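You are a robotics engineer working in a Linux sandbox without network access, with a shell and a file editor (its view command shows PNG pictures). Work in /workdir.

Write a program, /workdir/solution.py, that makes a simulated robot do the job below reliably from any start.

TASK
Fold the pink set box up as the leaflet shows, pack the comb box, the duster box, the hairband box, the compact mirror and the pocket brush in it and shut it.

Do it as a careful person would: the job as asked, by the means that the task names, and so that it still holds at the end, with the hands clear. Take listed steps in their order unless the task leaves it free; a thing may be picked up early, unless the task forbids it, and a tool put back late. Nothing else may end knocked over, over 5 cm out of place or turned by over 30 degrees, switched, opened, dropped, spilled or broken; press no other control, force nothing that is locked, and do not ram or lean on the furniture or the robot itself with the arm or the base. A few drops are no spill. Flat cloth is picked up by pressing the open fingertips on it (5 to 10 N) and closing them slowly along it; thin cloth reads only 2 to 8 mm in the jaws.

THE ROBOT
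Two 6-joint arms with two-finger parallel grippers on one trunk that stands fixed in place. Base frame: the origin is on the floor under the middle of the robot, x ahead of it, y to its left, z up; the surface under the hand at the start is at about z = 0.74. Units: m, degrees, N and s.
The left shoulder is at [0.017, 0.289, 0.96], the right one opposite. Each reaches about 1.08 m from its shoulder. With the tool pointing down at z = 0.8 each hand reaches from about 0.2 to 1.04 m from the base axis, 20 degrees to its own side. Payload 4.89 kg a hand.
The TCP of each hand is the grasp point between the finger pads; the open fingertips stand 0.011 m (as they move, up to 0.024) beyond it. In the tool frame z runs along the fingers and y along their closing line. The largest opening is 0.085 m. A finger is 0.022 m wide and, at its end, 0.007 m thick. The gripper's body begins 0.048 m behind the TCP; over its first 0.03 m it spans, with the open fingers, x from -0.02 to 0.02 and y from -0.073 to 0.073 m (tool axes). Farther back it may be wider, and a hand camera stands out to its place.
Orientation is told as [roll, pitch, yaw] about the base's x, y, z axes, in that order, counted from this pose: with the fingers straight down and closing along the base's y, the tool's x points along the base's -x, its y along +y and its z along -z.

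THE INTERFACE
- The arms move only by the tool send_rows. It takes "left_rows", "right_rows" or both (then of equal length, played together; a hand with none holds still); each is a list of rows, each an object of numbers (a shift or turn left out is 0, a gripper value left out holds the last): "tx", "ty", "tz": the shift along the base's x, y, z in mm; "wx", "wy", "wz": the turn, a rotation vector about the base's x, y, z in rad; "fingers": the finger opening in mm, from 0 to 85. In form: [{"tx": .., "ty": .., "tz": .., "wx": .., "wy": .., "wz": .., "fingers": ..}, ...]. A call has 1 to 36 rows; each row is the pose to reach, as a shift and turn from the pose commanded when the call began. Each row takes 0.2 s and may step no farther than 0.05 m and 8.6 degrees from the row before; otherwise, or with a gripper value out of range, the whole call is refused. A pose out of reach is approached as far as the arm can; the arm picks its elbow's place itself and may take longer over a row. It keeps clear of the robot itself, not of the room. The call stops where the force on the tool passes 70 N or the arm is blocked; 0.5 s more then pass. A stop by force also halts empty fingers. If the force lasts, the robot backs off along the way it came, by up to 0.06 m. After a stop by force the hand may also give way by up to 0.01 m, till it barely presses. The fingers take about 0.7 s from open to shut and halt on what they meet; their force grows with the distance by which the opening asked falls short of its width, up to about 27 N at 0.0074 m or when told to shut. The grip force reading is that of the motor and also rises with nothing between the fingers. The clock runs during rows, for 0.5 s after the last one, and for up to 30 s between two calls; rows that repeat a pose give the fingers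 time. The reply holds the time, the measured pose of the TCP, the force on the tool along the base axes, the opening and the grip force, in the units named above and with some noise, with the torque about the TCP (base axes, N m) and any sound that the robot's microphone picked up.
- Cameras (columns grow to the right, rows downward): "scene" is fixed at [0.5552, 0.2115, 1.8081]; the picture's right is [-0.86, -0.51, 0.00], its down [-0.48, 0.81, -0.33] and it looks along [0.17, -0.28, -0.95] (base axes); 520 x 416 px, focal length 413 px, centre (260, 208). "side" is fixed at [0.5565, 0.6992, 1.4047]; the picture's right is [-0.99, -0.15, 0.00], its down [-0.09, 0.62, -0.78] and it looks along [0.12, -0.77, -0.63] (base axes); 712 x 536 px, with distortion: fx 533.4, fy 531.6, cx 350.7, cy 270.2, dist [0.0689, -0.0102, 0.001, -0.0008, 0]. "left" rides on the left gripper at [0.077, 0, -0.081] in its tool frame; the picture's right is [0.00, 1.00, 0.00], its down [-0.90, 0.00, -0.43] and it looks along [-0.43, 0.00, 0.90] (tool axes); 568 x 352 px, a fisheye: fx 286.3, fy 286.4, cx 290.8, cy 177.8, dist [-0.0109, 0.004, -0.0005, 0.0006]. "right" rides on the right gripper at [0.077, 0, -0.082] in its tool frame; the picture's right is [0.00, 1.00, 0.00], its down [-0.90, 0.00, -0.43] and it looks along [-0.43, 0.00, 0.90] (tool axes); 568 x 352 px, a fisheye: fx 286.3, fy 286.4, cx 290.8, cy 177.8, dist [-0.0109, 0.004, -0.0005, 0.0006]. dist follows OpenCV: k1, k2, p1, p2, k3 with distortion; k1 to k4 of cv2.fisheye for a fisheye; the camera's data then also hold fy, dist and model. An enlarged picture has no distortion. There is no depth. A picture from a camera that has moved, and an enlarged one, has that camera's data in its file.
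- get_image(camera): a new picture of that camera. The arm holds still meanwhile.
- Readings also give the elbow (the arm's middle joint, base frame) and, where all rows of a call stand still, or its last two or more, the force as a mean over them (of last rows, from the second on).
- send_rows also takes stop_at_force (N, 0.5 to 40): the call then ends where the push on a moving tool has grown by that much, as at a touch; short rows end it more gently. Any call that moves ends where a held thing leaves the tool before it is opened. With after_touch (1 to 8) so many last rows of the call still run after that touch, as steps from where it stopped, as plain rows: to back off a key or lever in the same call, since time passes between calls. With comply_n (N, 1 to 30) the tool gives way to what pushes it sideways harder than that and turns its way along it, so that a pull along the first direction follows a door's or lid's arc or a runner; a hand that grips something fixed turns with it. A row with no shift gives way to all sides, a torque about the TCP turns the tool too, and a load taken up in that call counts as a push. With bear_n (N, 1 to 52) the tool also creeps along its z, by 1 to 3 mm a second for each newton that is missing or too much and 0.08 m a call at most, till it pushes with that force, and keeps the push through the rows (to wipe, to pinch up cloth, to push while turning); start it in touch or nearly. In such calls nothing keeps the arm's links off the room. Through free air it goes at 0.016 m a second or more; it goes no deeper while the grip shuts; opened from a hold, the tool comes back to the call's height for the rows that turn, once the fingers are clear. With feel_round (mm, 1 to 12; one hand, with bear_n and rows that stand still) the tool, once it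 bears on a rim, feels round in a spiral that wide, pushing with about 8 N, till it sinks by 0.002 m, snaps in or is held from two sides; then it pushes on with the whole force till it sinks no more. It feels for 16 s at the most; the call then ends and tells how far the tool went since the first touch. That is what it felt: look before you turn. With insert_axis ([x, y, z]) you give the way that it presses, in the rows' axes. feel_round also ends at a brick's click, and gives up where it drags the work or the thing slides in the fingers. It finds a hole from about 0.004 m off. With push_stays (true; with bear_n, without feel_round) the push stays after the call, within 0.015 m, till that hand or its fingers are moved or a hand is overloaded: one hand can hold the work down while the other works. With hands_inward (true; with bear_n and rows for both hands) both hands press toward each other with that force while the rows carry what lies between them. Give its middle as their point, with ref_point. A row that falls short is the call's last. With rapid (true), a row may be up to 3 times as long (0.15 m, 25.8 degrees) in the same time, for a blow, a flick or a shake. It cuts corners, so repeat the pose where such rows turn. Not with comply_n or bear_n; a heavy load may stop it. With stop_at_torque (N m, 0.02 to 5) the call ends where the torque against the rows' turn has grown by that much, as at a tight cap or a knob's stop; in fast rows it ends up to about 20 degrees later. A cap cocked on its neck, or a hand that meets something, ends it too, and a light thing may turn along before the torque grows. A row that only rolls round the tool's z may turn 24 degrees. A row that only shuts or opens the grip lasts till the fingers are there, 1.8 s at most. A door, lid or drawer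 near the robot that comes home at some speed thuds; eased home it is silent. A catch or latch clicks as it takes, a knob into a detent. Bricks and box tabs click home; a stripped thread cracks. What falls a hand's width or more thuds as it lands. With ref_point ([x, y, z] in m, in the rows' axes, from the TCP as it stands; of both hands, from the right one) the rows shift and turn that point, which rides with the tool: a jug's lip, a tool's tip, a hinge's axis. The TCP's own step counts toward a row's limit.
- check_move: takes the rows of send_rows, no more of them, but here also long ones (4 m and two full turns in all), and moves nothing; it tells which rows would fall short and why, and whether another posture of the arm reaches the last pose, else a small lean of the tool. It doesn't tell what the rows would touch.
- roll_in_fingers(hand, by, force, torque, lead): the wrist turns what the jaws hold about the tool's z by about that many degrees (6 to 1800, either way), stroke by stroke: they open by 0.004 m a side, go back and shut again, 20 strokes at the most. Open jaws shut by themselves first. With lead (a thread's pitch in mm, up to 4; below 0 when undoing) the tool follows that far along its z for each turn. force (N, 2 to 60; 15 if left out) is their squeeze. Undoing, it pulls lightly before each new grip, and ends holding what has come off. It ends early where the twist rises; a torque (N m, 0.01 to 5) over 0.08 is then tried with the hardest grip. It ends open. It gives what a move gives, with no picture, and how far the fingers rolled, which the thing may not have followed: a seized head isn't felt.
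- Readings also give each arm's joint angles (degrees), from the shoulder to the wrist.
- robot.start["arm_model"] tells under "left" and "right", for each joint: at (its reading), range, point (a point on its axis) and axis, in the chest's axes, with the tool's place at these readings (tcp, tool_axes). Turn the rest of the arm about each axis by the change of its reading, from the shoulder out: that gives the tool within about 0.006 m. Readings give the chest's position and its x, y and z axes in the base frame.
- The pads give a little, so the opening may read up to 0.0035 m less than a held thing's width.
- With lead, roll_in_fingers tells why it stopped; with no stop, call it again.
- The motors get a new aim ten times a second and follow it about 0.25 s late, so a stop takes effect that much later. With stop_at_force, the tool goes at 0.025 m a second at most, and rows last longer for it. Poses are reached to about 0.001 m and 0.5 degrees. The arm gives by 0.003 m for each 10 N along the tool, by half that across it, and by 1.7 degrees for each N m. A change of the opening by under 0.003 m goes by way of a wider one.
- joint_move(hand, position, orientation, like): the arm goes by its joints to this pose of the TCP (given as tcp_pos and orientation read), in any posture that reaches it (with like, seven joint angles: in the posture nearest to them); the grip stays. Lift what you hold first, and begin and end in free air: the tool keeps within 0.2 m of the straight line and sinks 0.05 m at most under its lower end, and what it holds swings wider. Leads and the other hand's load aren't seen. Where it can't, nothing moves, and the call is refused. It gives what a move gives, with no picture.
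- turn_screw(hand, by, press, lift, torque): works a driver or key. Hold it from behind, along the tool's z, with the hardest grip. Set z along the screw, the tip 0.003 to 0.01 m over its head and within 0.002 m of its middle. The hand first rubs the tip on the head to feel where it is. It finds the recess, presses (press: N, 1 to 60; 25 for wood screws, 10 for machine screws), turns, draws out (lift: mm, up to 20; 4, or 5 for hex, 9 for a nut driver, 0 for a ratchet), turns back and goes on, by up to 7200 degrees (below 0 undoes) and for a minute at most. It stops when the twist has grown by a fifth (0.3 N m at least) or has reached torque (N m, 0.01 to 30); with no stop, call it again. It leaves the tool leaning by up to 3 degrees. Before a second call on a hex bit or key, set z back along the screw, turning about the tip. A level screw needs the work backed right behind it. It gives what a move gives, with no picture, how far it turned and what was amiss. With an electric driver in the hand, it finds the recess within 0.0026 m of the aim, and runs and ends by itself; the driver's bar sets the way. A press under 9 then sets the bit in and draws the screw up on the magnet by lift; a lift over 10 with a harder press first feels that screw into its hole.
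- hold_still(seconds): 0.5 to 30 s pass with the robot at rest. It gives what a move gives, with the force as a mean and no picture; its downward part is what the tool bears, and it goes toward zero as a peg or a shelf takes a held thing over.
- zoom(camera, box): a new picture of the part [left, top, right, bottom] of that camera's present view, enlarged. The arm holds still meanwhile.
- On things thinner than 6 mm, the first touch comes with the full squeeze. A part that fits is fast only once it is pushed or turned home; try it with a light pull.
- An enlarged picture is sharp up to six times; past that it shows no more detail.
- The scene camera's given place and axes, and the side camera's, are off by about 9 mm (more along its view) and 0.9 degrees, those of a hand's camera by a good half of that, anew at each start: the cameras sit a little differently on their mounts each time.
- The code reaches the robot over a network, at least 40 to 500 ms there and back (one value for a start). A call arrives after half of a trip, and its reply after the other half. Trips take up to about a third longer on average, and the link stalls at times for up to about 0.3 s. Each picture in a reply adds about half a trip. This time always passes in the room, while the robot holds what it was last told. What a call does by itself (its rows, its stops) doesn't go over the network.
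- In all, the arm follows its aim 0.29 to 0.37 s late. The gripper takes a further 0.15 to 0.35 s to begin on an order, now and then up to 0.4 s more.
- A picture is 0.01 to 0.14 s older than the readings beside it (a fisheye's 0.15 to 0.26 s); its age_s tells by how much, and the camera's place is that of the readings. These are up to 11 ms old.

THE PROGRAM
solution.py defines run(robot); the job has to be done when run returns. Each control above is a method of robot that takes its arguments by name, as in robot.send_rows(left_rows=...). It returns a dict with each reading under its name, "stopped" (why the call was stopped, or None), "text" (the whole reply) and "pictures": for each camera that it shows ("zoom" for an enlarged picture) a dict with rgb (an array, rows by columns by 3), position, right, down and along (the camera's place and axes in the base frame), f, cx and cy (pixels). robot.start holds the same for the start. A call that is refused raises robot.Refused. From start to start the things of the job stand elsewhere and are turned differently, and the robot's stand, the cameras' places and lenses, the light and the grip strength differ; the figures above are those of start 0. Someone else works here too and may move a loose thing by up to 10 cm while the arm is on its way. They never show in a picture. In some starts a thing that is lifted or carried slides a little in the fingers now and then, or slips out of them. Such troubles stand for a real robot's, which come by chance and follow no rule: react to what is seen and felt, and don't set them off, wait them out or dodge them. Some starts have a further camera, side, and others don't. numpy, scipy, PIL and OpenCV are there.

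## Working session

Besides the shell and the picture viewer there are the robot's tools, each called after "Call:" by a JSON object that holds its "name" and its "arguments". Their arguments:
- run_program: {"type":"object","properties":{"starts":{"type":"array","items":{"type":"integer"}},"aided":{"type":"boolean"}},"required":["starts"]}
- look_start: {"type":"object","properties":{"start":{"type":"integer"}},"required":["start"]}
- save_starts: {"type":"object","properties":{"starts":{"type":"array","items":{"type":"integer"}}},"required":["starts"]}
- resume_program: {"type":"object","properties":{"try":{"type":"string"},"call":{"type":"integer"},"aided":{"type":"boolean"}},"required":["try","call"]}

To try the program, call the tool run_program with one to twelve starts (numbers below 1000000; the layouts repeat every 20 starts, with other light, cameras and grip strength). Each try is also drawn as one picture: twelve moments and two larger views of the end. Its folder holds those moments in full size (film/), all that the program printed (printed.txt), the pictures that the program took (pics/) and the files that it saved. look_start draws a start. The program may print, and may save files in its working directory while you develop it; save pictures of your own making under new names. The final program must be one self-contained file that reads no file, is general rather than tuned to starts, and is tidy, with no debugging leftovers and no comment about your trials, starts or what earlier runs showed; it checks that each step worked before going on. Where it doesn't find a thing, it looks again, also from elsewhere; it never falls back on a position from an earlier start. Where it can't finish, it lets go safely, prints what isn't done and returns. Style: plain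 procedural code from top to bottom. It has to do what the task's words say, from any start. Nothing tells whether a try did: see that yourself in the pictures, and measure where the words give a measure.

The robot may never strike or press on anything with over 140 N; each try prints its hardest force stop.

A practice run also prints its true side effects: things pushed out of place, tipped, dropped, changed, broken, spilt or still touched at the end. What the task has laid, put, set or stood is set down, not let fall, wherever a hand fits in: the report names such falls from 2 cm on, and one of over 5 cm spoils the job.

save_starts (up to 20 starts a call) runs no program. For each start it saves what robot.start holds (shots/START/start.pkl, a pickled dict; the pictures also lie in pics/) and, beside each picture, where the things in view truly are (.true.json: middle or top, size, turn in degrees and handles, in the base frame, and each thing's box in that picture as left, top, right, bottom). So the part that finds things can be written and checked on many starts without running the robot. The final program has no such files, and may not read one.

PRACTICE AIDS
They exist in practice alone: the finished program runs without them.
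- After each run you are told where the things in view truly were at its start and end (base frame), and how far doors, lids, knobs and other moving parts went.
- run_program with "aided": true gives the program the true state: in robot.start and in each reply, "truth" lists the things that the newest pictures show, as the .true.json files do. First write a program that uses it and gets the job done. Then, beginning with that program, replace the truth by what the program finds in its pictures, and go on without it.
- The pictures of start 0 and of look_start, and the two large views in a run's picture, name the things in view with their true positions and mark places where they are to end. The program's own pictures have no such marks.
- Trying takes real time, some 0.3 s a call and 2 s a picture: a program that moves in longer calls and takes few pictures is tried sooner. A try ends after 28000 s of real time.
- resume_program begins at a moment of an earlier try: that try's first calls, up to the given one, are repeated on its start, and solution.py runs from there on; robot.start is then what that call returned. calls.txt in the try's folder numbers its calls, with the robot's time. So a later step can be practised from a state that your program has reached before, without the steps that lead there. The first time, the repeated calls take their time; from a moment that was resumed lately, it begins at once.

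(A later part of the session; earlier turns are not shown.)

Call:
{"name": "run_program", "arguments": {"starts": [300,301,302,304,305,309,312,315,316,319]}}

```text
start 300: the program ran to its end; ended at 581 s after 247 calls; force stops 0; side effects: none; picture: runs/045_start300/film.png
truly, at the start (base frame, m): pink set box middle [0.71, -0.004, 0.741], turned 152.0 degrees; comb box middle [0.833, -0.538, 0.748], turned 132.0 degrees; pink set box inside top [0.709, -0.006, 0.742], turned 152.0 degrees; duster box middle [0.82, -0.245, 0.753], turned 156.0 degrees; hairband box middle [0.901, -0.348, 0.751], turned -68.0 degrees; compact mirror middle [0.793, 0.283, 0.748], turned 17.0 degrees; pocket brush middle [0.649, 0.297, 0.752], turned -66.0 degrees; pink set box right front ear middle [0.646, 0.156, 0.741], turned to -0.0 degrees (shut 90.0, open 0.0); pink set box lid flap middle [0.559, -0.288, 0.741], turned to 0.0 degrees (shut 90.0, open 0.0); pink set box right side middle [0.593, 0.058, 0.741], turned to 0.0 degrees (shut 90.0, open 0.0); pink set box left lid wing middle [0.715, -0.258, 0.741], turned to 0.0 degrees (shut 90.0, open 0.0); pink set box front wall middle [0.762, 0.093, 0.741], turned to -0.0 degrees (shut 90.0, open 0.0); pink set box wall top middle [0.775, 0.118, 0.741], turned to -0.0 degrees (shut 90.0, open 0.0); pink set box lid middle [0.608, -0.197, 0.741], turned to 0.0 degrees (shut 90.0, open 0.0); pink set box inner wall middle [0.789, 0.143, 0.741], turned to -0.0 degrees (shut 90.0, open 0.0); pink set box right back ear middle [0.542, -0.04, 0.741], turned to 0.0 degrees (shut 90.0, open 0.0)
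truly, at the end (base frame, m): pink set box middle [0.689, 0.006, 0.741], turned -178.0 degrees; comb box middle [0.658, -0.054, 0.75], turned -179.0 degrees; pink set box inside top [0.689, 0.004, 0.742], turned -178.0 degrees; duster box middle [0.646, 0.054, 0.755], turned -176.0 degrees; hairband box middle [0.733, 0.049, 0.753], turned 93.0 degrees; compact mirror middle [0.739, -0.017, 0.75], turned -60.0 degrees; pocket brush middle [0.653, 0.0, 0.754], turned 1.0 degrees
truly, parts that move: pink set box right front ear turns from 90 (shut) to 0 (open) degrees: -0 at the start, -27.7 to 156.4 on the way, 89.6 at the end; pink set box lid flap turns from 90 (shut) to 0 (open) degrees: 0 at the start, 0 to 111.4 on the way, 85.7 at the end; pink set box right side turns from 90 (shut) to 0 (open) degrees: 0 at the start, 0 to 150 on the way, 90 at the end; pink set box left lid wing turns from 90 (shut) to 0 (open) degrees: 0 at the start, 0 to 160 on the way, 92.1 at the end; pink set box front wall turns from 90 (shut) to 0 (open) degrees: -0 at the start, -0 to 90.6 on the way, 89.5 at the end; pink set box wall top turns from 90 (shut) to 0 (open) degrees: -0 at the start, -0 to 88.1 on the way, 85 at the end; pink set box lid turns from 90 (shut) to 0 (open) degrees: 0 at the start, -0.2 to 94.2 on the way, 94.2 at the end; pink set box inner wall turns from 90 (shut) to 0 (open) degrees: -0 at the start, -0 to 137.8 on the way, 94.2 at the end
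The box is folded, packed and shut.

start 301: the program ran to its end; ended at 543 s after 244 calls; force stops 0; side effects: none; picture: runs/045_start301/film.png
truly, at the start (base frame, m): pink set box middle [0.612, -0.014, 0.741], turned 177.0 degrees; comb box middle [0.514, -0.47, 0.748], turned -163.0 degrees; pink set box inside top [0.612, -0.016, 0.742], turned 177.0 degrees; duster box middle [0.833, -0.181, 0.753], turned 12.0 degrees; hairband box middle [0.549, -0.372, 0.752], turned 141.0 degrees; compact mirror middle [0.539, 0.407, 0.748], turned 50.0 degrees; pocket brush middle [0.712, 0.349, 0.752], turned -75.0 degrees; pink set box inner wall middle [0.621, 0.152, 0.741], turned to -0.0 degrees (shut 90.0, open 0.0); pink set box wall top middle [0.62, 0.125, 0.741], turned to -0.0 degrees (shut 90.0, open 0.0); leaflet middle [0.88, 0.094, 0.873], turned -93.0 degrees; pink set box front wall middle [0.618, 0.096, 0.741], turned to -0.0 degrees (shut 90.0, open 0.0); pink set box left front ear middle [0.75, 0.09, 0.741], turned to -0.0 degrees (shut 90.0, open 0.0); pink set box lid flap middle [0.594, -0.335, 0.741], turned to -0.0 degrees (shut 90.0, open 0.0); pink set box left side middle [0.744, -0.022, 0.741], turned to 0.0 degrees (shut 90.0, open 0.0); pink set box right front ear middle [0.486, 0.104, 0.741], turned to -0.0 degrees (shut 90.0, open 0.0); pink set box lid middle [0.599, -0.232, 0.741], turned to -0.0 degrees (shut 90.0, open 0.0)
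truly, at the end (base frame, m): pink set box middle [0.578, -0.01, 0.741], turned -167.0 degrees; comb box middle [0.561, -0.073, 0.75], turned -168.0 degrees; pink set box inside top [0.579, -0.011, 0.742], turned -167.0 degrees; duster box middle [0.525, 0.03, 0.755], turned 16.0 degrees; hairband box middle [0.613, 0.039, 0.753], turned -77.0 degrees; compact mirror middle [0.63, -0.021, 0.75], turned -25.0 degrees; pocket brush middle [0.546, -0.02, 0.754], turned 12.0 degrees
truly, parts that move: pink set box inner wall turns from 90 (shut) to 0 (open) degrees: -0 at the start, -0 to 136.5 on the way, 93.2 at the end; pink set box wall top turns from 90 (shut) to 0 (open) degrees: -0 at the start, -0 to 88.1 on the way, 86 at the end; pink set box front wall turns from 90 (shut) to 0 (open) degrees: -0 at the start, -0 to 90.6 on the way, 89.5 at the end; pink set box left front ear turns from 90 (shut) to 0 (open) degrees: -0 at the start, -34.1 to 154.4 on the way, 89.6 at the end; pink set box lid flap turns from 90 (shut) to 0 (open) degrees: -0 at the start, -0 to 111.9 on the way, 85.7 at the end; pink set box left side turns from 90 (shut) to 0 (open) degrees: 0 at the start, 0 to 151.5 on the way, 89.4 at the end; pink set box right front ear turns from 90 (shut) to 0 (open) degrees: -0 at the start, -24.6 to 157.3 on the way, 89.6 at the end; pink set box lid turns from 90 (shut) to 0 (open) degrees: -0 at the start, -0.9 to 94.2 on the way, 94.2 at the end
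The box is folded, packed and shut.

start 302: the program ran to its end; ended at 566 s after 260 calls; force stops 0; side effects: none; picture: runs/045_start302/film.png
truly, at the start (base frame, m): pink set box middle [0.545, -0.058, 0.741], turned 171.0 degrees; comb box middle [0.464, -0.305, 0.75], turned 27.0 degrees; pink set box inside top [0.544, -0.059, 0.742], turned 171.0 degrees; duster box middle [0.616, -0.368, 0.755], turned 150.0 degrees; hairband box middle [0.711, -0.495, 0.751], turned 52.0 degrees; compact mirror middle [0.488, 0.253, 0.748], turned 101.0 degrees; pocket brush middle [0.747, 0.332, 0.752], turned 139.0 degrees; pink set box inner wall middle [0.571, 0.107, 0.741], turned to 0.0 degrees (shut 90.0, open 0.0); pink set box wall top middle [0.566, 0.08, 0.741], turned to 0.0 degrees (shut 90.0, open 0.0); pink set box front wall middle [0.562, 0.052, 0.741], turned to -0.0 degrees (shut 90.0, open 0.0); pink set box left lid wing middle [0.632, -0.296, 0.741], turned to -0.0 degrees (shut 90.0, open 0.0); pink set box left front ear middle [0.692, 0.032, 0.741], turned to 0.0 degrees (shut 90.0, open 0.0); pink set box lid flap middle [0.494, -0.374, 0.741], turned to 0.0 degrees (shut 90.0, open 0.0); pink set box lid middle [0.511, -0.273, 0.741], turned to -0.0 degrees (shut 90.0, open 0.0); pink set box left back ear middle [0.657, -0.187, 0.741], turned to 0.0 degrees (shut 90.0, open 0.0); pink set box back wall middle [0.527, -0.167, 0.741], turned to -0.0 degrees (shut 90.0, open 0.0)
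truly, at the end (base frame, m): pink set box middle [0.571, -0.055, 0.741], turned 167.0 degrees; comb box middle [0.527, -0.103, 0.75], turned -13.0 degrees; pink set box inside top [0.571, -0.056, 0.742], turned 167.0 degrees; duster box middle [0.54, 0.004, 0.755], turned 166.0 degrees; hairband box middle [0.624, -0.025, 0.753], turned 77.0 degrees; compact mirror middle [0.614, -0.087, 0.75], turned 22.0 degrees; pocket brush middle [0.536, -0.048, 0.754], turned 168.0 degrees; gift tray middle [0.63, 0.845, 0.751], turned -90.0 degrees; folded blue t-shirt middle [0.666, 0.845, 0.774], turned -89.0 degrees
truly, parts that move: pink set box inner wall turns from 90 (shut) to 0 (open) degrees: 0 at the start, 0 to 138 on the way, 94.4 at the end; pink set box wall top turns from 90 (shut) to 0 (open) degrees: 0 at the start, 0 to 88.2 on the way, 84.8 at the end; pink set box front wall turns from 90 (shut) to 0 (open) degrees: -0 at the start, -0 to 90.6 on the way, 89.5 at the end; pink set box left lid wing turns from 90 (shut) to 0 (open) degrees: -0 at the start, -0 to 164.4 on the way, 94.3 at the end; pink set box left front ear turns from 90 (shut) to 0 (open) degrees: 0 at the start, -25.5 to 156.6 on the way, 89.6 at the end; pink set box lid flap turns from 90 (shut) to 0 (open) degrees: 0 at the start, 0 to 109.2 on the way, 85.9 at the end; pink set box lid turns from 90 (shut) to 0 (open) degrees: -0 at the start, -0.2 to 94 on the way, 94 at the end; pink set box left back ear turns from 90 (shut) to 0 (open) degrees: 0 at the start, -25.4 to 160.6 on the way, 92.9 at the end
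The box is folded, packed and shut.

start 304: the program ran to its end; ended at 639 s after 250 calls; force stops 0; side effects: none; picture: runs/045_start304/film.png
truly, at the start (base frame, m): pink set box middle [0.636, -0.21, 0.741], turned 10.0 degrees; comb box middle [0.667, -0.562, 0.748], turned -31.0 degrees; pink set box inside top [0.636, -0.209, 0.742], turned 10.0 degrees; duster box middle [0.737, -0.457, 0.753], turned -18.0 degrees; hairband box middle [0.576, -0.483, 0.751], turned 5.0 degrees; compact mirror middle [0.693, 0.347, 0.748], turned -156.0 degrees; pocket brush middle [0.637, 0.248, 0.752], turned -168.0 degrees; pink set box lid middle [0.598, 0.004, 0.741], turned to 0.0 degrees (shut 90.0, open 0.0); pink set box left lid wing middle [0.476, -0.013, 0.741], turned to 0.0 degrees (shut 90.0, open 0.0); pink set box lid flap middle [0.58, 0.106, 0.741], turned to 0.0 degrees (shut 90.0, open 0.0); pink set box back wall middle [0.617, -0.101, 0.741], turned to -0.0 degrees (shut 90.0, open 0.0); pink set box left back ear middle [0.487, -0.125, 0.741], turned to 0.0 degrees (shut 90.0, open 0.0); pink set box right lid wing middle [0.719, 0.029, 0.741], turned to 0.0 degrees (shut 90.0, open 0.0); pink set box right back ear middle [0.746, -0.079, 0.741], turned to 0.0 degrees (shut 90.0, open 0.0); pink set box inner wall middle [0.665, -0.374, 0.741], turned to -0.0 degrees (shut 90.0, open 0.0); pink set box wall top middle [0.66, -0.347, 0.741], turned to -0.0 degrees (shut 90.0, open 0.0)
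truly, at the end (base frame, m): pink set box middle [0.622, -0.192, 0.741], turned 8.0 degrees; comb box middle [0.589, -0.139, 0.75], turned 7.0 degrees; pink set box inside top [0.622, -0.191, 0.742], turned 8.0 degrees; duster box middle [0.587, -0.251, 0.755], turned 12.0 degrees; hairband box middle [0.675, -0.227, 0.753], turned 98.0 degrees; compact mirror middle [0.667, -0.161, 0.75], turned 130.0 degrees; pocket brush middle [0.585, -0.197, 0.754], turned -175.0 degrees; gift tray middle [0.63, 0.745, 0.751], turned -90.0 degrees
truly, parts that move: pink set box lid turns from 90 (shut) to 0 (open) degrees: 0 at the start, -1 to 94.2 on the way, 94.2 at the end; pink set box left lid wing turns from 90 (shut) to 0 (open) degrees: 0 at the start, 0 to 159.8 on the way, 92.5 at the end; pink set box lid flap turns from 90 (shut) to 0 (open) degrees: 0 at the start, 0 to 106.9 on the way, 85.8 at the end; pink set box back wall turns from 90 (shut) to 0 (open) degrees: -0 at the start, -0.1 to 90.5 on the way, 88 at the end; pink set box left back ear turns from 90 (shut) to 0 (open) degrees: 0 at the start, -27.7 to 157.2 on the way, 90.8 at the end; pink set box right lid wing turns from 90 (shut) to 0 (open) degrees: 0 at the start, 0 to 160.8 on the way, 93.1 at the end; pink set box right back ear turns from 90 (shut) to 0 (open) degrees: 0 at the start, -27.7 to 162 on the way, 91.5 at the end; pink set box inner wall turns from 90 (shut) to 0 (open) degrees: -0 at the start, -0 to 135.7 on the way, 94.6 at the end
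The box is folded, packed and shut.

start 305: the program ran to its end; ended at 585 s after 248 calls; force stops 0; side effects: none; picture: runs/045_start305/film.png
truly, at the start (base frame, m): pink set box middle [0.707, -0.225, 0.741], turned 23.0 degrees; comb box middle [0.566, -0.499, 0.748], turned 85.0 degrees; pink set box inside top [0.707, -0.224, 0.742], turned 23.0 degrees; duster box middle [0.877, -0.53, 0.753], turned -7.0 degrees; hairband box middle [0.766, -0.58, 0.751], turned -56.0 degrees; compact mirror middle [0.747, 0.208, 0.748], turned 167.0 degrees; pocket brush middle [0.628, 0.245, 0.752], turned 135.0 degrees; pink set box left front ear middle [0.63, -0.38, 0.741], turned to -0.0 degrees (shut 90.0, open 0.0); pink set box lid middle [0.621, -0.025, 0.741], turned to 0.0 degrees (shut 90.0, open 0.0); pink set box lid flap middle [0.58, 0.069, 0.741], turned to 0.0 degrees (shut 90.0, open 0.0); pink set box left lid wing middle [0.507, -0.07, 0.741], turned to 0.0 degrees (shut 90.0, open 0.0); pink set box inner wall middle [0.773, -0.378, 0.741], turned to -0.0 degrees (shut 90.0, open 0.0); pink set box left side middle [0.586, -0.277, 0.741], turned to 0.0 degrees (shut 90.0, open 0.0); pink set box back wall middle [0.663, -0.123, 0.741], turned to -0.0 degrees (shut 90.0, open 0.0); pink set box wall top middle [0.762, -0.353, 0.741], turned to -0.0 degrees (shut 90.0, open 0.0); pink set box right lid wing middle [0.733, 0.027, 0.741], turned to 0.0 degrees (shut 90.0, open 0.0)
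truly, at the end (base frame, m): pink set box middle [0.644, -0.168, 0.741], turned 14.0 degrees; comb box middle [0.601, -0.121, 0.75], turned -166.0 degrees; pink set box inside top [0.644, -0.167, 0.742], turned 14.0 degrees; duster box middle [0.618, -0.225, 0.755], turned 17.0 degrees; hairband box middle [0.699, -0.199, 0.753], turned 104.0 degrees; compact mirror middle [0.684, -0.134, 0.75], turned 108.0 degrees; pocket brush middle [0.603, -0.177, 0.754], turned -168.0 degrees
truly, parts that move: pink set box left front ear turns from 90 (shut) to 0 (open) degrees: -0 at the start, -25.5 to 155.1 on the way, 89.6 at the end; pink set box lid turns from 90 (shut) to 0 (open) degrees: 0 at the start, -0.2 to 94.1 on the way, 94.1 at the end; pink set box lid flap turns from 90 (shut) to 0 (open) degrees: 0 at the start, 0 to 108.1 on the way, 85.8 at the end; pink set box left lid wing turns from 90 (shut) to 0 (open) degrees: 0 at the start, -0.1 to 158.5 on the way, 91.3 at the end; pink set box inner wall turns from 90 (shut) to 0 (open) degrees: -0 at the start, -0 to 135.8 on the way, 95.7 at the end; pink set box left side turns from 90 (shut) to 0 (open) degrees: 0 at the start, 0 to 148.2 on the way, 90 at the end; pink set box back wall turns from 90 (shut) to 0 (open) degrees: -0 at the start, -0.1 to 90.5 on the way, 88 at the end; pink set box wall top turns from 90 (shut) to 0 (open) degrees: -0 at the start, -0 to 88.1 on the way, 83.5 at the end
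The box is folded, packed and shut.

start 309: the program ran to its end; ended at 598 s after 287 calls; force stops 0; side effects: none; picture: runs/045_start309/film.png
truly, at the start (base frame, m): pink set box middle [0.782, 0.119, 0.741], turned 167.0 degrees; comb box middle [1.037, -0.342, 0.748], turned -105.0 degrees; pink set box inside top [0.782, 0.117, 0.742], turned 167.0 degrees; duster box middle [0.95, -0.202, 0.753], turned 164.0 degrees; hairband box middle [0.621, -0.302, 0.751], turned 60.0 degrees; compact mirror middle [0.615, 0.435, 0.748], turned -168.0 degrees; pocket brush middle [0.763, 0.447, 0.752], turned 124.0 degrees; pink set box right front ear middle [0.679, 0.257, 0.741], turned to -0.0 degrees (shut 90.0, open 0.0); pink set box inner wall middle [0.819, 0.281, 0.741], turned to -0.0 degrees (shut 90.0, open 0.0); pink set box right side middle [0.654, 0.148, 0.741], turned to 0.0 degrees (shut 90.0, open 0.0); pink set box wall top middle [0.813, 0.254, 0.741], turned to -0.0 degrees (shut 90.0, open 0.0); pink set box front wall middle [0.807, 0.227, 0.741], turned to -0.0 degrees (shut 90.0, open 0.0); pink set box right back ear middle [0.629, 0.041, 0.741], turned to 0.0 degrees (shut 90.0, open 0.0)
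truly, at the end (base frame, m): pink set box middle [0.694, 0.112, 0.741], turned 168.0 degrees; comb box middle [0.654, 0.062, 0.75], turned 168.0 degrees; pink set box inside top [0.693, 0.111, 0.742], turned 168.0 degrees; duster box middle [0.663, 0.167, 0.755], turned 168.0 degrees; hairband box middle [0.747, 0.144, 0.753], turned 78.0 degrees; compact mirror middle [0.738, 0.079, 0.75], turned 88.0 degrees; pocket brush middle [0.658, 0.115, 0.754], turned 166.0 degrees
truly, parts that move: pink set box right front ear turns from 90 (shut) to 0 (open) degrees: -0 at the start, -22.7 to 153.5 on the way, 89.6 at the end; pink set box inner wall turns from 90 (shut) to 0 (open) degrees: -0 at the start, -0 to 134.2 on the way, 93.5 at the end; pink set box right side turns from 90 (shut) to 0 (open) degrees: 0 at the start, 0 to 147.2 on the way, 89.6 at the end; pink set box wall top turns from 90 (shut) to 0 (open) degrees: -0 at the start, -0 to 88.1 on the way, 85.6 at the end; pink set box front wall turns from 90 (shut) to 0 (open) degrees: -0 at the start, -0 to 90.6 on the way, 89.5 at the end; pink set box right back ear turns from 90 (shut) to 0 (open) degrees: 0 at the start, -22.7 to 158.5 on the way, 89.9 at the end; pink set box left front ear turns from 90 (shut) to 0 (open) degrees: -0 at the start, -27.7 to 157.8 on the way, 89.6 at the end; pink set box left side turns from 90 (shut) to 0 (open) degrees: 0 at the start, 0 to 149.4 on the way, 89.5 at the end
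Trying to pack the hairband box: the hairband box comes down on something
Trying to pack the pocket brush: it slipped out of the fingers
The box is folded, packed and shut.

start 312: the program ran to its end; ended at 588 s after 261 calls; force stops 0; side effects: none; picture: runs/045_start312/film.png
truly, at the start (base frame, m): pink set box middle [0.742, 0.052, 0.741], turned 167.0 degrees; comb box middle [0.876, -0.542, 0.748], turned -168.0 degrees; pink set box inside top [0.742, 0.051, 0.742], turned 167.0 degrees; duster box middle [0.914, -0.385, 0.753], turned -134.0 degrees; hairband box middle [0.78, -0.394, 0.751], turned -1.0 degrees; compact mirror middle [0.623, 0.284, 0.748], turned 164.0 degrees; pocket brush middle [0.761, 0.41, 0.752], turned 176.0 degrees; pink set box right front ear middle [0.639, 0.191, 0.741], turned to -0.0 degrees (shut 90.0, open 0.0); pink set box right side middle [0.613, 0.082, 0.741], turned to 0.0 degrees (shut 90.0, open 0.0); pink set box front wall middle [0.767, 0.16, 0.741], turned to -0.0 degrees (shut 90.0, open 0.0); pink set box wall top middle [0.774, 0.188, 0.741], turned to -0.0 degrees (shut 90.0, open 0.0); pink set box inner wall middle [0.78, 0.215, 0.741], turned to -0.0 degrees (shut 90.0, open 0.0); pink set box right back ear middle [0.589, -0.025, 0.741], turned to 0.0 degrees (shut 90.0, open 0.0); pink set box lid flap middle [0.669, -0.26, 0.741], turned to 0.0 degrees (shut 90.0, open 0.0); pink set box back wall middle [0.717, -0.055, 0.741], turned to -0.0 degrees (shut 90.0, open 0.0); pink set box lid middle [0.693, -0.16, 0.741], turned to 0.0 degrees (shut 90.0, open 0.0)
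truly, at the end (base frame, m): pink set box middle [0.689, 0.076, 0.741], turned 172.0 degrees; comb box middle [0.65, 0.025, 0.75], turned 175.0 degrees; pink set box inside top [0.689, 0.075, 0.742], turned 172.0 degrees; duster box middle [0.653, 0.131, 0.755], turned 171.0 degrees; hairband box middle [0.74, 0.111, 0.753], turned 83.0 degrees; compact mirror middle [0.732, 0.046, 0.75], turned 71.0 degrees; pocket brush middle [0.653, 0.078, 0.754], turned 173.0 degrees
truly, parts that move: pink set box right front ear turns from 90 (shut) to 0 (open) degrees: -0 at the start, -27.7 to 156.4 on the way, 89.6 at the end; pink set box right side turns from 90 (shut) to 0 (open) degrees: 0 at the start, 0 to 149 on the way, 89.8 at the end; pink set box front wall turns from 90 (shut) to 0 (open) degrees: -0 at the start, -0 to 90.6 on the way, 89.5 at the end; pink set box wall top turns from 90 (shut) to 0 (open) degrees: -0 at the start, -0 to 88.1 on the way, 85.6 at the end; pink set box inner wall turns from 90 (shut) to 0 (open) degrees: -0 at the start, -0 to 137.6 on the way, 93.6 at the end; pink set box right back ear turns from 90 (shut) to 0 (open) degrees: 0 at the start, -27.7 to 160.6 on the way, 90.1 at the end; pink set box lid flap turns from 90 (shut) to 0 (open) degrees: 0 at the start, 0 to 116 on the way, 85.6 at the end; pink set box back wall turns from 90 (shut) to 0 (open) degrees: -0 at the start, -0.2 to 90.5 on the way, 87.8 at the end
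Trying to pack the duster box: it slipped out of the fingers
The box is folded, packed and shut.

start 315: the program ran to its end; ended at 564 s after 257 calls; force stops 0; side effects: none; picture: runs/045_start315/film.png
truly, at the start (base frame, m): pink set box middle [0.581, 0.011, 0.741], turned 144.0 degrees; comb box middle [0.768, -0.41, 0.748], turned 101.0 degrees; pink set box inside top [0.581, 0.01, 0.742], turned 144.0 degrees; duster box middle [0.753, -0.292, 0.753], turned -162.0 degrees; hairband box middle [0.622, -0.313, 0.751], turned 128.0 degrees; compact mirror middle [0.576, 0.384, 0.748], turned -52.0 degrees; pocket brush middle [0.832, 0.325, 0.752], turned 1.0 degrees; pink set box left lid wing middle [0.549, -0.24, 0.741], turned to 0.0 degrees (shut 90.0, open 0.0); pink set box right front ear middle [0.542, 0.179, 0.741], turned to -0.0 degrees (shut 90.0, open 0.0); pink set box left back ear middle [0.622, -0.155, 0.741], turned to 0.0 degrees (shut 90.0, open 0.0); pink set box right side middle [0.475, 0.09, 0.741], turned to 0.0 degrees (shut 90.0, open 0.0); pink set box lid middle [0.452, -0.164, 0.741], turned to -0.0 degrees (shut 90.0, open 0.0); pink set box front wall middle [0.647, 0.1, 0.741], turned to -0.0 degrees (shut 90.0, open 0.0); pink set box wall top middle [0.664, 0.123, 0.741], turned to -0.0 degrees (shut 90.0, open 0.0); pink set box inner wall middle [0.681, 0.146, 0.741], turned to -0.0 degrees (shut 90.0, open 0.0); pink set box back wall middle [0.516, -0.078, 0.741], turned to -0.0 degrees (shut 90.0, open 0.0)
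truly, at the end (base frame, m): pink set box middle [0.587, 0.014, 0.741], turned 166.0 degrees; comb box middle [0.543, -0.032, 0.75], turned 166.0 degrees; pink set box inside top [0.587, 0.013, 0.742], turned 166.0 degrees; duster box middle [0.558, 0.071, 0.755], turned 168.0 degrees; hairband box middle [0.643, 0.044, 0.753], turned -103.0 degrees; compact mirror middle [0.628, -0.017, 0.75], turned -152.0 degrees; pocket brush middle [0.549, 0.02, 0.754], turned -14.0 degrees
truly, parts that move: pink set box left lid wing turns from 90 (shut) to 0 (open) degrees: 0 at the start, 0 to 161.2 on the way, 92.5 at the end; pink set box right front ear turns from 90 (shut) to 0 (open) degrees: -0 at the start, -27.7 to 157.4 on the way, 89.6 at the end; pink set box left back ear turns from 90 (shut) to 0 (open) degrees: 0 at the start, -27.7 to 160.6 on the way, 89.6 at the end; pink set box right side turns from 90 (shut) to 0 (open) degrees: 0 at the start, 0 to 150 on the way, 89.9 at the end; pink set box lid turns from 90 (shut) to 0 (open) degrees: -0 at the start, -0.3 to 94.3 on the way, 94.3 at the end; pink set box front wall turns from 90 (shut) to 0 (open) degrees: -0 at the start, -0 to 90.6 on the way, 89.5 at the end; pink set box wall top turns from 90 (shut) to 0 (open) degrees: -0 at the start, -0 to 88.3 on the way, 85.8 at the end; pink set box inner wall turns from 90 (shut) to 0 (open) degrees: -0 at the start, -0 to 138.4 on the way, 93.4 at the end
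Trying to pack the comb box: it slipped out of the fingers
The box is folded, packed and shut.

start 316: the program ran to its end; ended at 590 s after 241 calls; force stops 0; side effects: none; picture: runs/045_start316/film.png
truly, at the start (base frame, m): pink set box middle [0.634, -0.065, 0.741], turned -175.0 degrees; comb box middle [0.731, -0.533, 0.748], turned 85.0 degrees; pink set box inside top [0.634, -0.066, 0.742], turned -175.0 degrees; duster box middle [0.648, -0.425, 0.754], turned 139.0 degrees; hairband box middle [0.574, -0.57, 0.751], turned 66.0 degrees; compact mirror middle [0.495, 0.179, 0.748], turned 168.0 degrees; pocket brush middle [0.697, 0.249, 0.752], turned -88.0 degrees; pink set box lid flap middle [0.66, -0.384, 0.741], turned to -0.0 degrees (shut 90.0, open 0.0); pink set box right front ear middle [0.494, 0.036, 0.741], turned to -0.0 degrees (shut 90.0, open 0.0); pink set box front wall middle [0.625, 0.046, 0.741], turned to -0.0 degrees (shut 90.0, open 0.0); pink set box wall top middle [0.623, 0.074, 0.741], turned to -0.0 degrees (shut 90.0, open 0.0); pink set box right lid wing middle [0.53, -0.295, 0.741], turned to 0.0 degrees (shut 90.0, open 0.0); pink set box inner wall middle [0.621, 0.102, 0.741], turned to -0.0 degrees (shut 90.0, open 0.0); pink set box right side middle [0.503, -0.075, 0.741], turned to 0.0 degrees (shut 90.0, open 0.0); pink set box lid middle [0.652, -0.282, 0.741], turned to -0.0 degrees (shut 90.0, open 0.0); pink set box left front ear middle [0.757, 0.057, 0.741], turned to -0.0 degrees (shut 90.0, open 0.0)
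truly, at the end (base frame, m): pink set box middle [0.603, -0.051, 0.741], turned -170.0 degrees; comb box middle [0.582, -0.112, 0.75], turned -170.0 degrees; pink set box inside top [0.603, -0.052, 0.742], turned -170.0 degrees; duster box middle [0.552, -0.011, 0.755], turned -168.0 degrees; hairband box middle [0.642, -0.003, 0.753], turned 99.0 degrees; compact mirror middle [0.656, -0.066, 0.75], turned 116.0 degrees; pocket brush middle [0.569, -0.061, 0.754], turned 9.0 degrees; gift tray middle [0.63, 0.795, 0.751], turned -90.0 degrees
truly, parts that move: pink set box lid flap turns from 90 (shut) to 0 (open) degrees: -0 at the start, -0.1 to 107.4 on the way, 85.6 at the end; pink set box right front ear turns from 90 (shut) to 0 (open) degrees: -0 at the start, -26 to 156.1 on the way, 89.6 at the end; pink set box front wall turns from 90 (shut) to 0 (open) degrees: -0 at the start, -0 to 90.6 on the way, 89.5 at the end; pink set box wall top turns from 90 (shut) to 0 (open) degrees: -0 at the start, -0 to 88.2 on the way, 86.1 at the end; pink set box right lid wing turns from 90 (shut) to 0 (open) degrees: 0 at the start, 0 to 158.4 on the way, 91.4 at the end; pink set box inner wall turns from 90 (shut) to 0 (open) degrees: -0 at the start, -0 to 138.4 on the way, 93.1 at the end; pink set box right side turns from 90 (shut) to 0 (open) degrees: 0 at the start, 0 to 148.3 on the way, 90.1 at the end; pink set box lid turns from 90 (shut) to 0 (open) degrees: -0 at the start, -1 to 94.3 on the way, 94.3 at the end
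The box is folded, packed and shut.

start 319: the program ran to its end; ended at 541 s after 243 calls; force stops 0; side effects: none; picture: runs/045_start319/film.png
truly, at the start (base frame, m): pink set box middle [0.637, -0.007, 0.741], turned 161.0 degrees; comb box middle [0.483, -0.323, 0.75], turned 76.0 degrees; pink set box inside top [0.637, -0.008, 0.742], turned 161.0 degrees; duster box middle [0.861, -0.296, 0.753], turned -124.0 degrees; hairband box middle [0.686, -0.383, 0.751], turned 170.0 degrees; compact mirror middle [0.614, 0.354, 0.748], turned -129.0 degrees; pocket brush middle [0.834, 0.357, 0.752], turned 129.0 degrees; pink set box left lid wing middle [0.682, -0.256, 0.741], turned to 0.0 degrees (shut 90.0, open 0.0); pink set box lid flap middle [0.534, -0.311, 0.741], turned to -0.0 degrees (shut 90.0, open 0.0); pink set box inner wall middle [0.691, 0.151, 0.741], turned to -0.0 degrees (shut 90.0, open 0.0); pink set box wall top middle [0.682, 0.125, 0.741], turned to -0.0 degrees (shut 90.0, open 0.0); pink set box right front ear middle [0.549, 0.141, 0.741], turned to -0.0 degrees (shut 90.0, open 0.0); pink set box lid middle [0.567, -0.213, 0.741], turned to -0.0 degrees (shut 90.0, open 0.0); pink set box front wall middle [0.673, 0.098, 0.741], turned to -0.0 degrees (shut 90.0, open 0.0); pink set box left back ear middle [0.726, -0.154, 0.741], turned to 0.0 degrees (shut 90.0, open 0.0); pink set box back wall middle [0.602, -0.112, 0.741], turned to -0.0 degrees (shut 90.0, open 0.0)
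truly, at the end (base frame, m): pink set box middle [0.592, -0.002, 0.741], turned 166.0 degrees; comb box middle [0.549, -0.053, 0.75], turned -12.0 degrees; pink set box inside top [0.592, -0.003, 0.742], turned 166.0 degrees; duster box middle [0.564, 0.055, 0.755], turned 166.0 degrees; hairband box middle [0.648, 0.031, 0.753], turned -104.0 degrees; compact mirror middle [0.636, -0.035, 0.75], turned 134.0 degrees; pocket brush middle [0.551, 0.002, 0.754], turned 165.0 degrees
truly, parts that move: pink set box left lid wing turns from 90 (shut) to 0 (open) degrees: 0 at the start, 0 to 161.1 on the way, 92.2 at the end; pink set box lid flap turns from 90 (shut) to 0 (open) degrees: -0 at the start, -0 to 106.6 on the way, 85.6 at the end; pink set box inner wall turns from 90 (shut) to 0 (open) degrees: -0 at the start, -0 to 139.1 on the way, 94.6 at the end; pink set box wall top turns from 90 (shut) to 0 (open) degrees: -0 at the start, -0 to 88.2 on the way, 84.6 at the end; pink set box right front ear turns from 90 (shut) to 0 (open) degrees: -0 at the start, -27.4 to 155.7 on the way, 89.6 at the end; pink set box lid turns from 90 (shut) to 0 (open) degrees: -0 at the start, -1 to 94.3 on the way, 94.3 at the end; pink set box front wall turns from 90 (shut) to 0 (open) degrees: -0 at the start, -0 to 90.6 on the way, 89.5 at the end; pink set box left back ear turns from 90 (shut) to 0 (open) degrees: 0 at the start, -36.1 to 159.9 on the way, 90.4 at the end
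The box is folded, packed and shut.
```

```bash
cd /workdir; for s in 58 45 68 52 67; do echo == $s; grep -n -A3 "seen far back ear" runs/043_start$s/log.txt | cut -c1-120; grep -B4 "seen far back ear" runs/043_start$s/log.txt | grep pic; done; echo; grep -A40 -m1 "steady_box\|raise_lid" runs/043_start58/log.txt | cut -c1-150 | head -48
```

```text
== 58
154:   > seen far back ear=90
155-[118] look t=272.9 F(-3,-1,21) 
156-[119] look pic right 
157-   > box True sup=0.98 [669. -29. -92.] err=(0.7,-0.6,-0.12)
[117] look pic right 
== 45
146:   > seen far back ear=90
147-[113] look t=281.2 F(-3,1,21) 
148-[114] look pic left 
149-   > box True sup=0.95 [ 643. -166.  104.] err=(-1.2,0.8,-0.09)
[112] look pic left 
== 68
131:   > seen far back ear=90
132-[101] look t=277.2 F(-2,-0,20) 
133-[102] look pic right 
134-   > box True sup=0.97 [ 575.  -67. -108.] err=(0.8,-0.6,-0.25)
[100] look pic right 
== 52
147:   > seen far back ear=90
148-[114] look t=287.6 F(-3,1,20) 
149-[115] look pic right 
150-   > box True sup=0.97 [690.  74. -99.] err=(0.2,-0.8,-0.08)
[113] look pic right 
== 67
164:   > seen far back ear=90
165-[128] look t=286.7 F(-2,-2,20) 
166-[129] look pic right 
167-   > box True sup=0.95 [611. -36. -74.] err=(-1.1,-0.8,0.16)
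[127] look pic right 

[216] steady_box t=483.3 
[217] steady_box t=485.6 
[218] steady_box t=487.4 w=1.9 
[219] raise_lid t=491.4 
[220] raise_lid t=493.5 w=1.8 flap=79
[221] raise_lid t=496.2 B(2,1,3) w=1.8 flap=43 lid=12
[222] raise_lid t=500.8 B(2,1,3) 
[223] raise_lid t=502.6 w=1.8 flap=59 lid=0
[224] raise_lid t=504.7 flap=57
[225] raise_lid t=508.6 bw=22
[226] raise_lid pic right 
   > seen back wall=18
[227] shut_lid t=511.3 
[228] shut_lid t=512.3 
[229] shut_lid t=517.4 lid=18
[230] shut_lid t=519.0 
[231] shut_lid t=521.1 bw=90
[232] shut_lid t=523.5 lid=65
[233] shut_lid t=525.1 flap=65
[234] shut_lid t=526.7 F(1,-3,-0) flap=110 lid=71
[235] shut_lid t=527.8 B(-1,3,4) flap=113 lid=79
[236] shut_lid t=529.0 F(-0,-3,-1) B(1,2,4) lid=86 flap=93 bw=87
[237] shut_lid t=530.7 flap=91 iw=94
[238] shut_lid t=532.6 B(-4,7,16) lid=92 flap=89
[239] shut_lid t=541.2 B(-2,6,16) 
[240] shut_lid t=543.3 lid=94 flap=86
[241] look t=546.1 
[242] look pic left 
   > box True sup=0.79 [669. -24. -90.] err=(0.6,-0.5,-0.16)
[243] park t=550.5 
[244] shut_lid t=553.3 Fbe=90
[245] shut_lid pic right 
   > seen lid=94
[246] park t=557.3 
PRINT The box is folded, packed and shut.
END real 1516
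```

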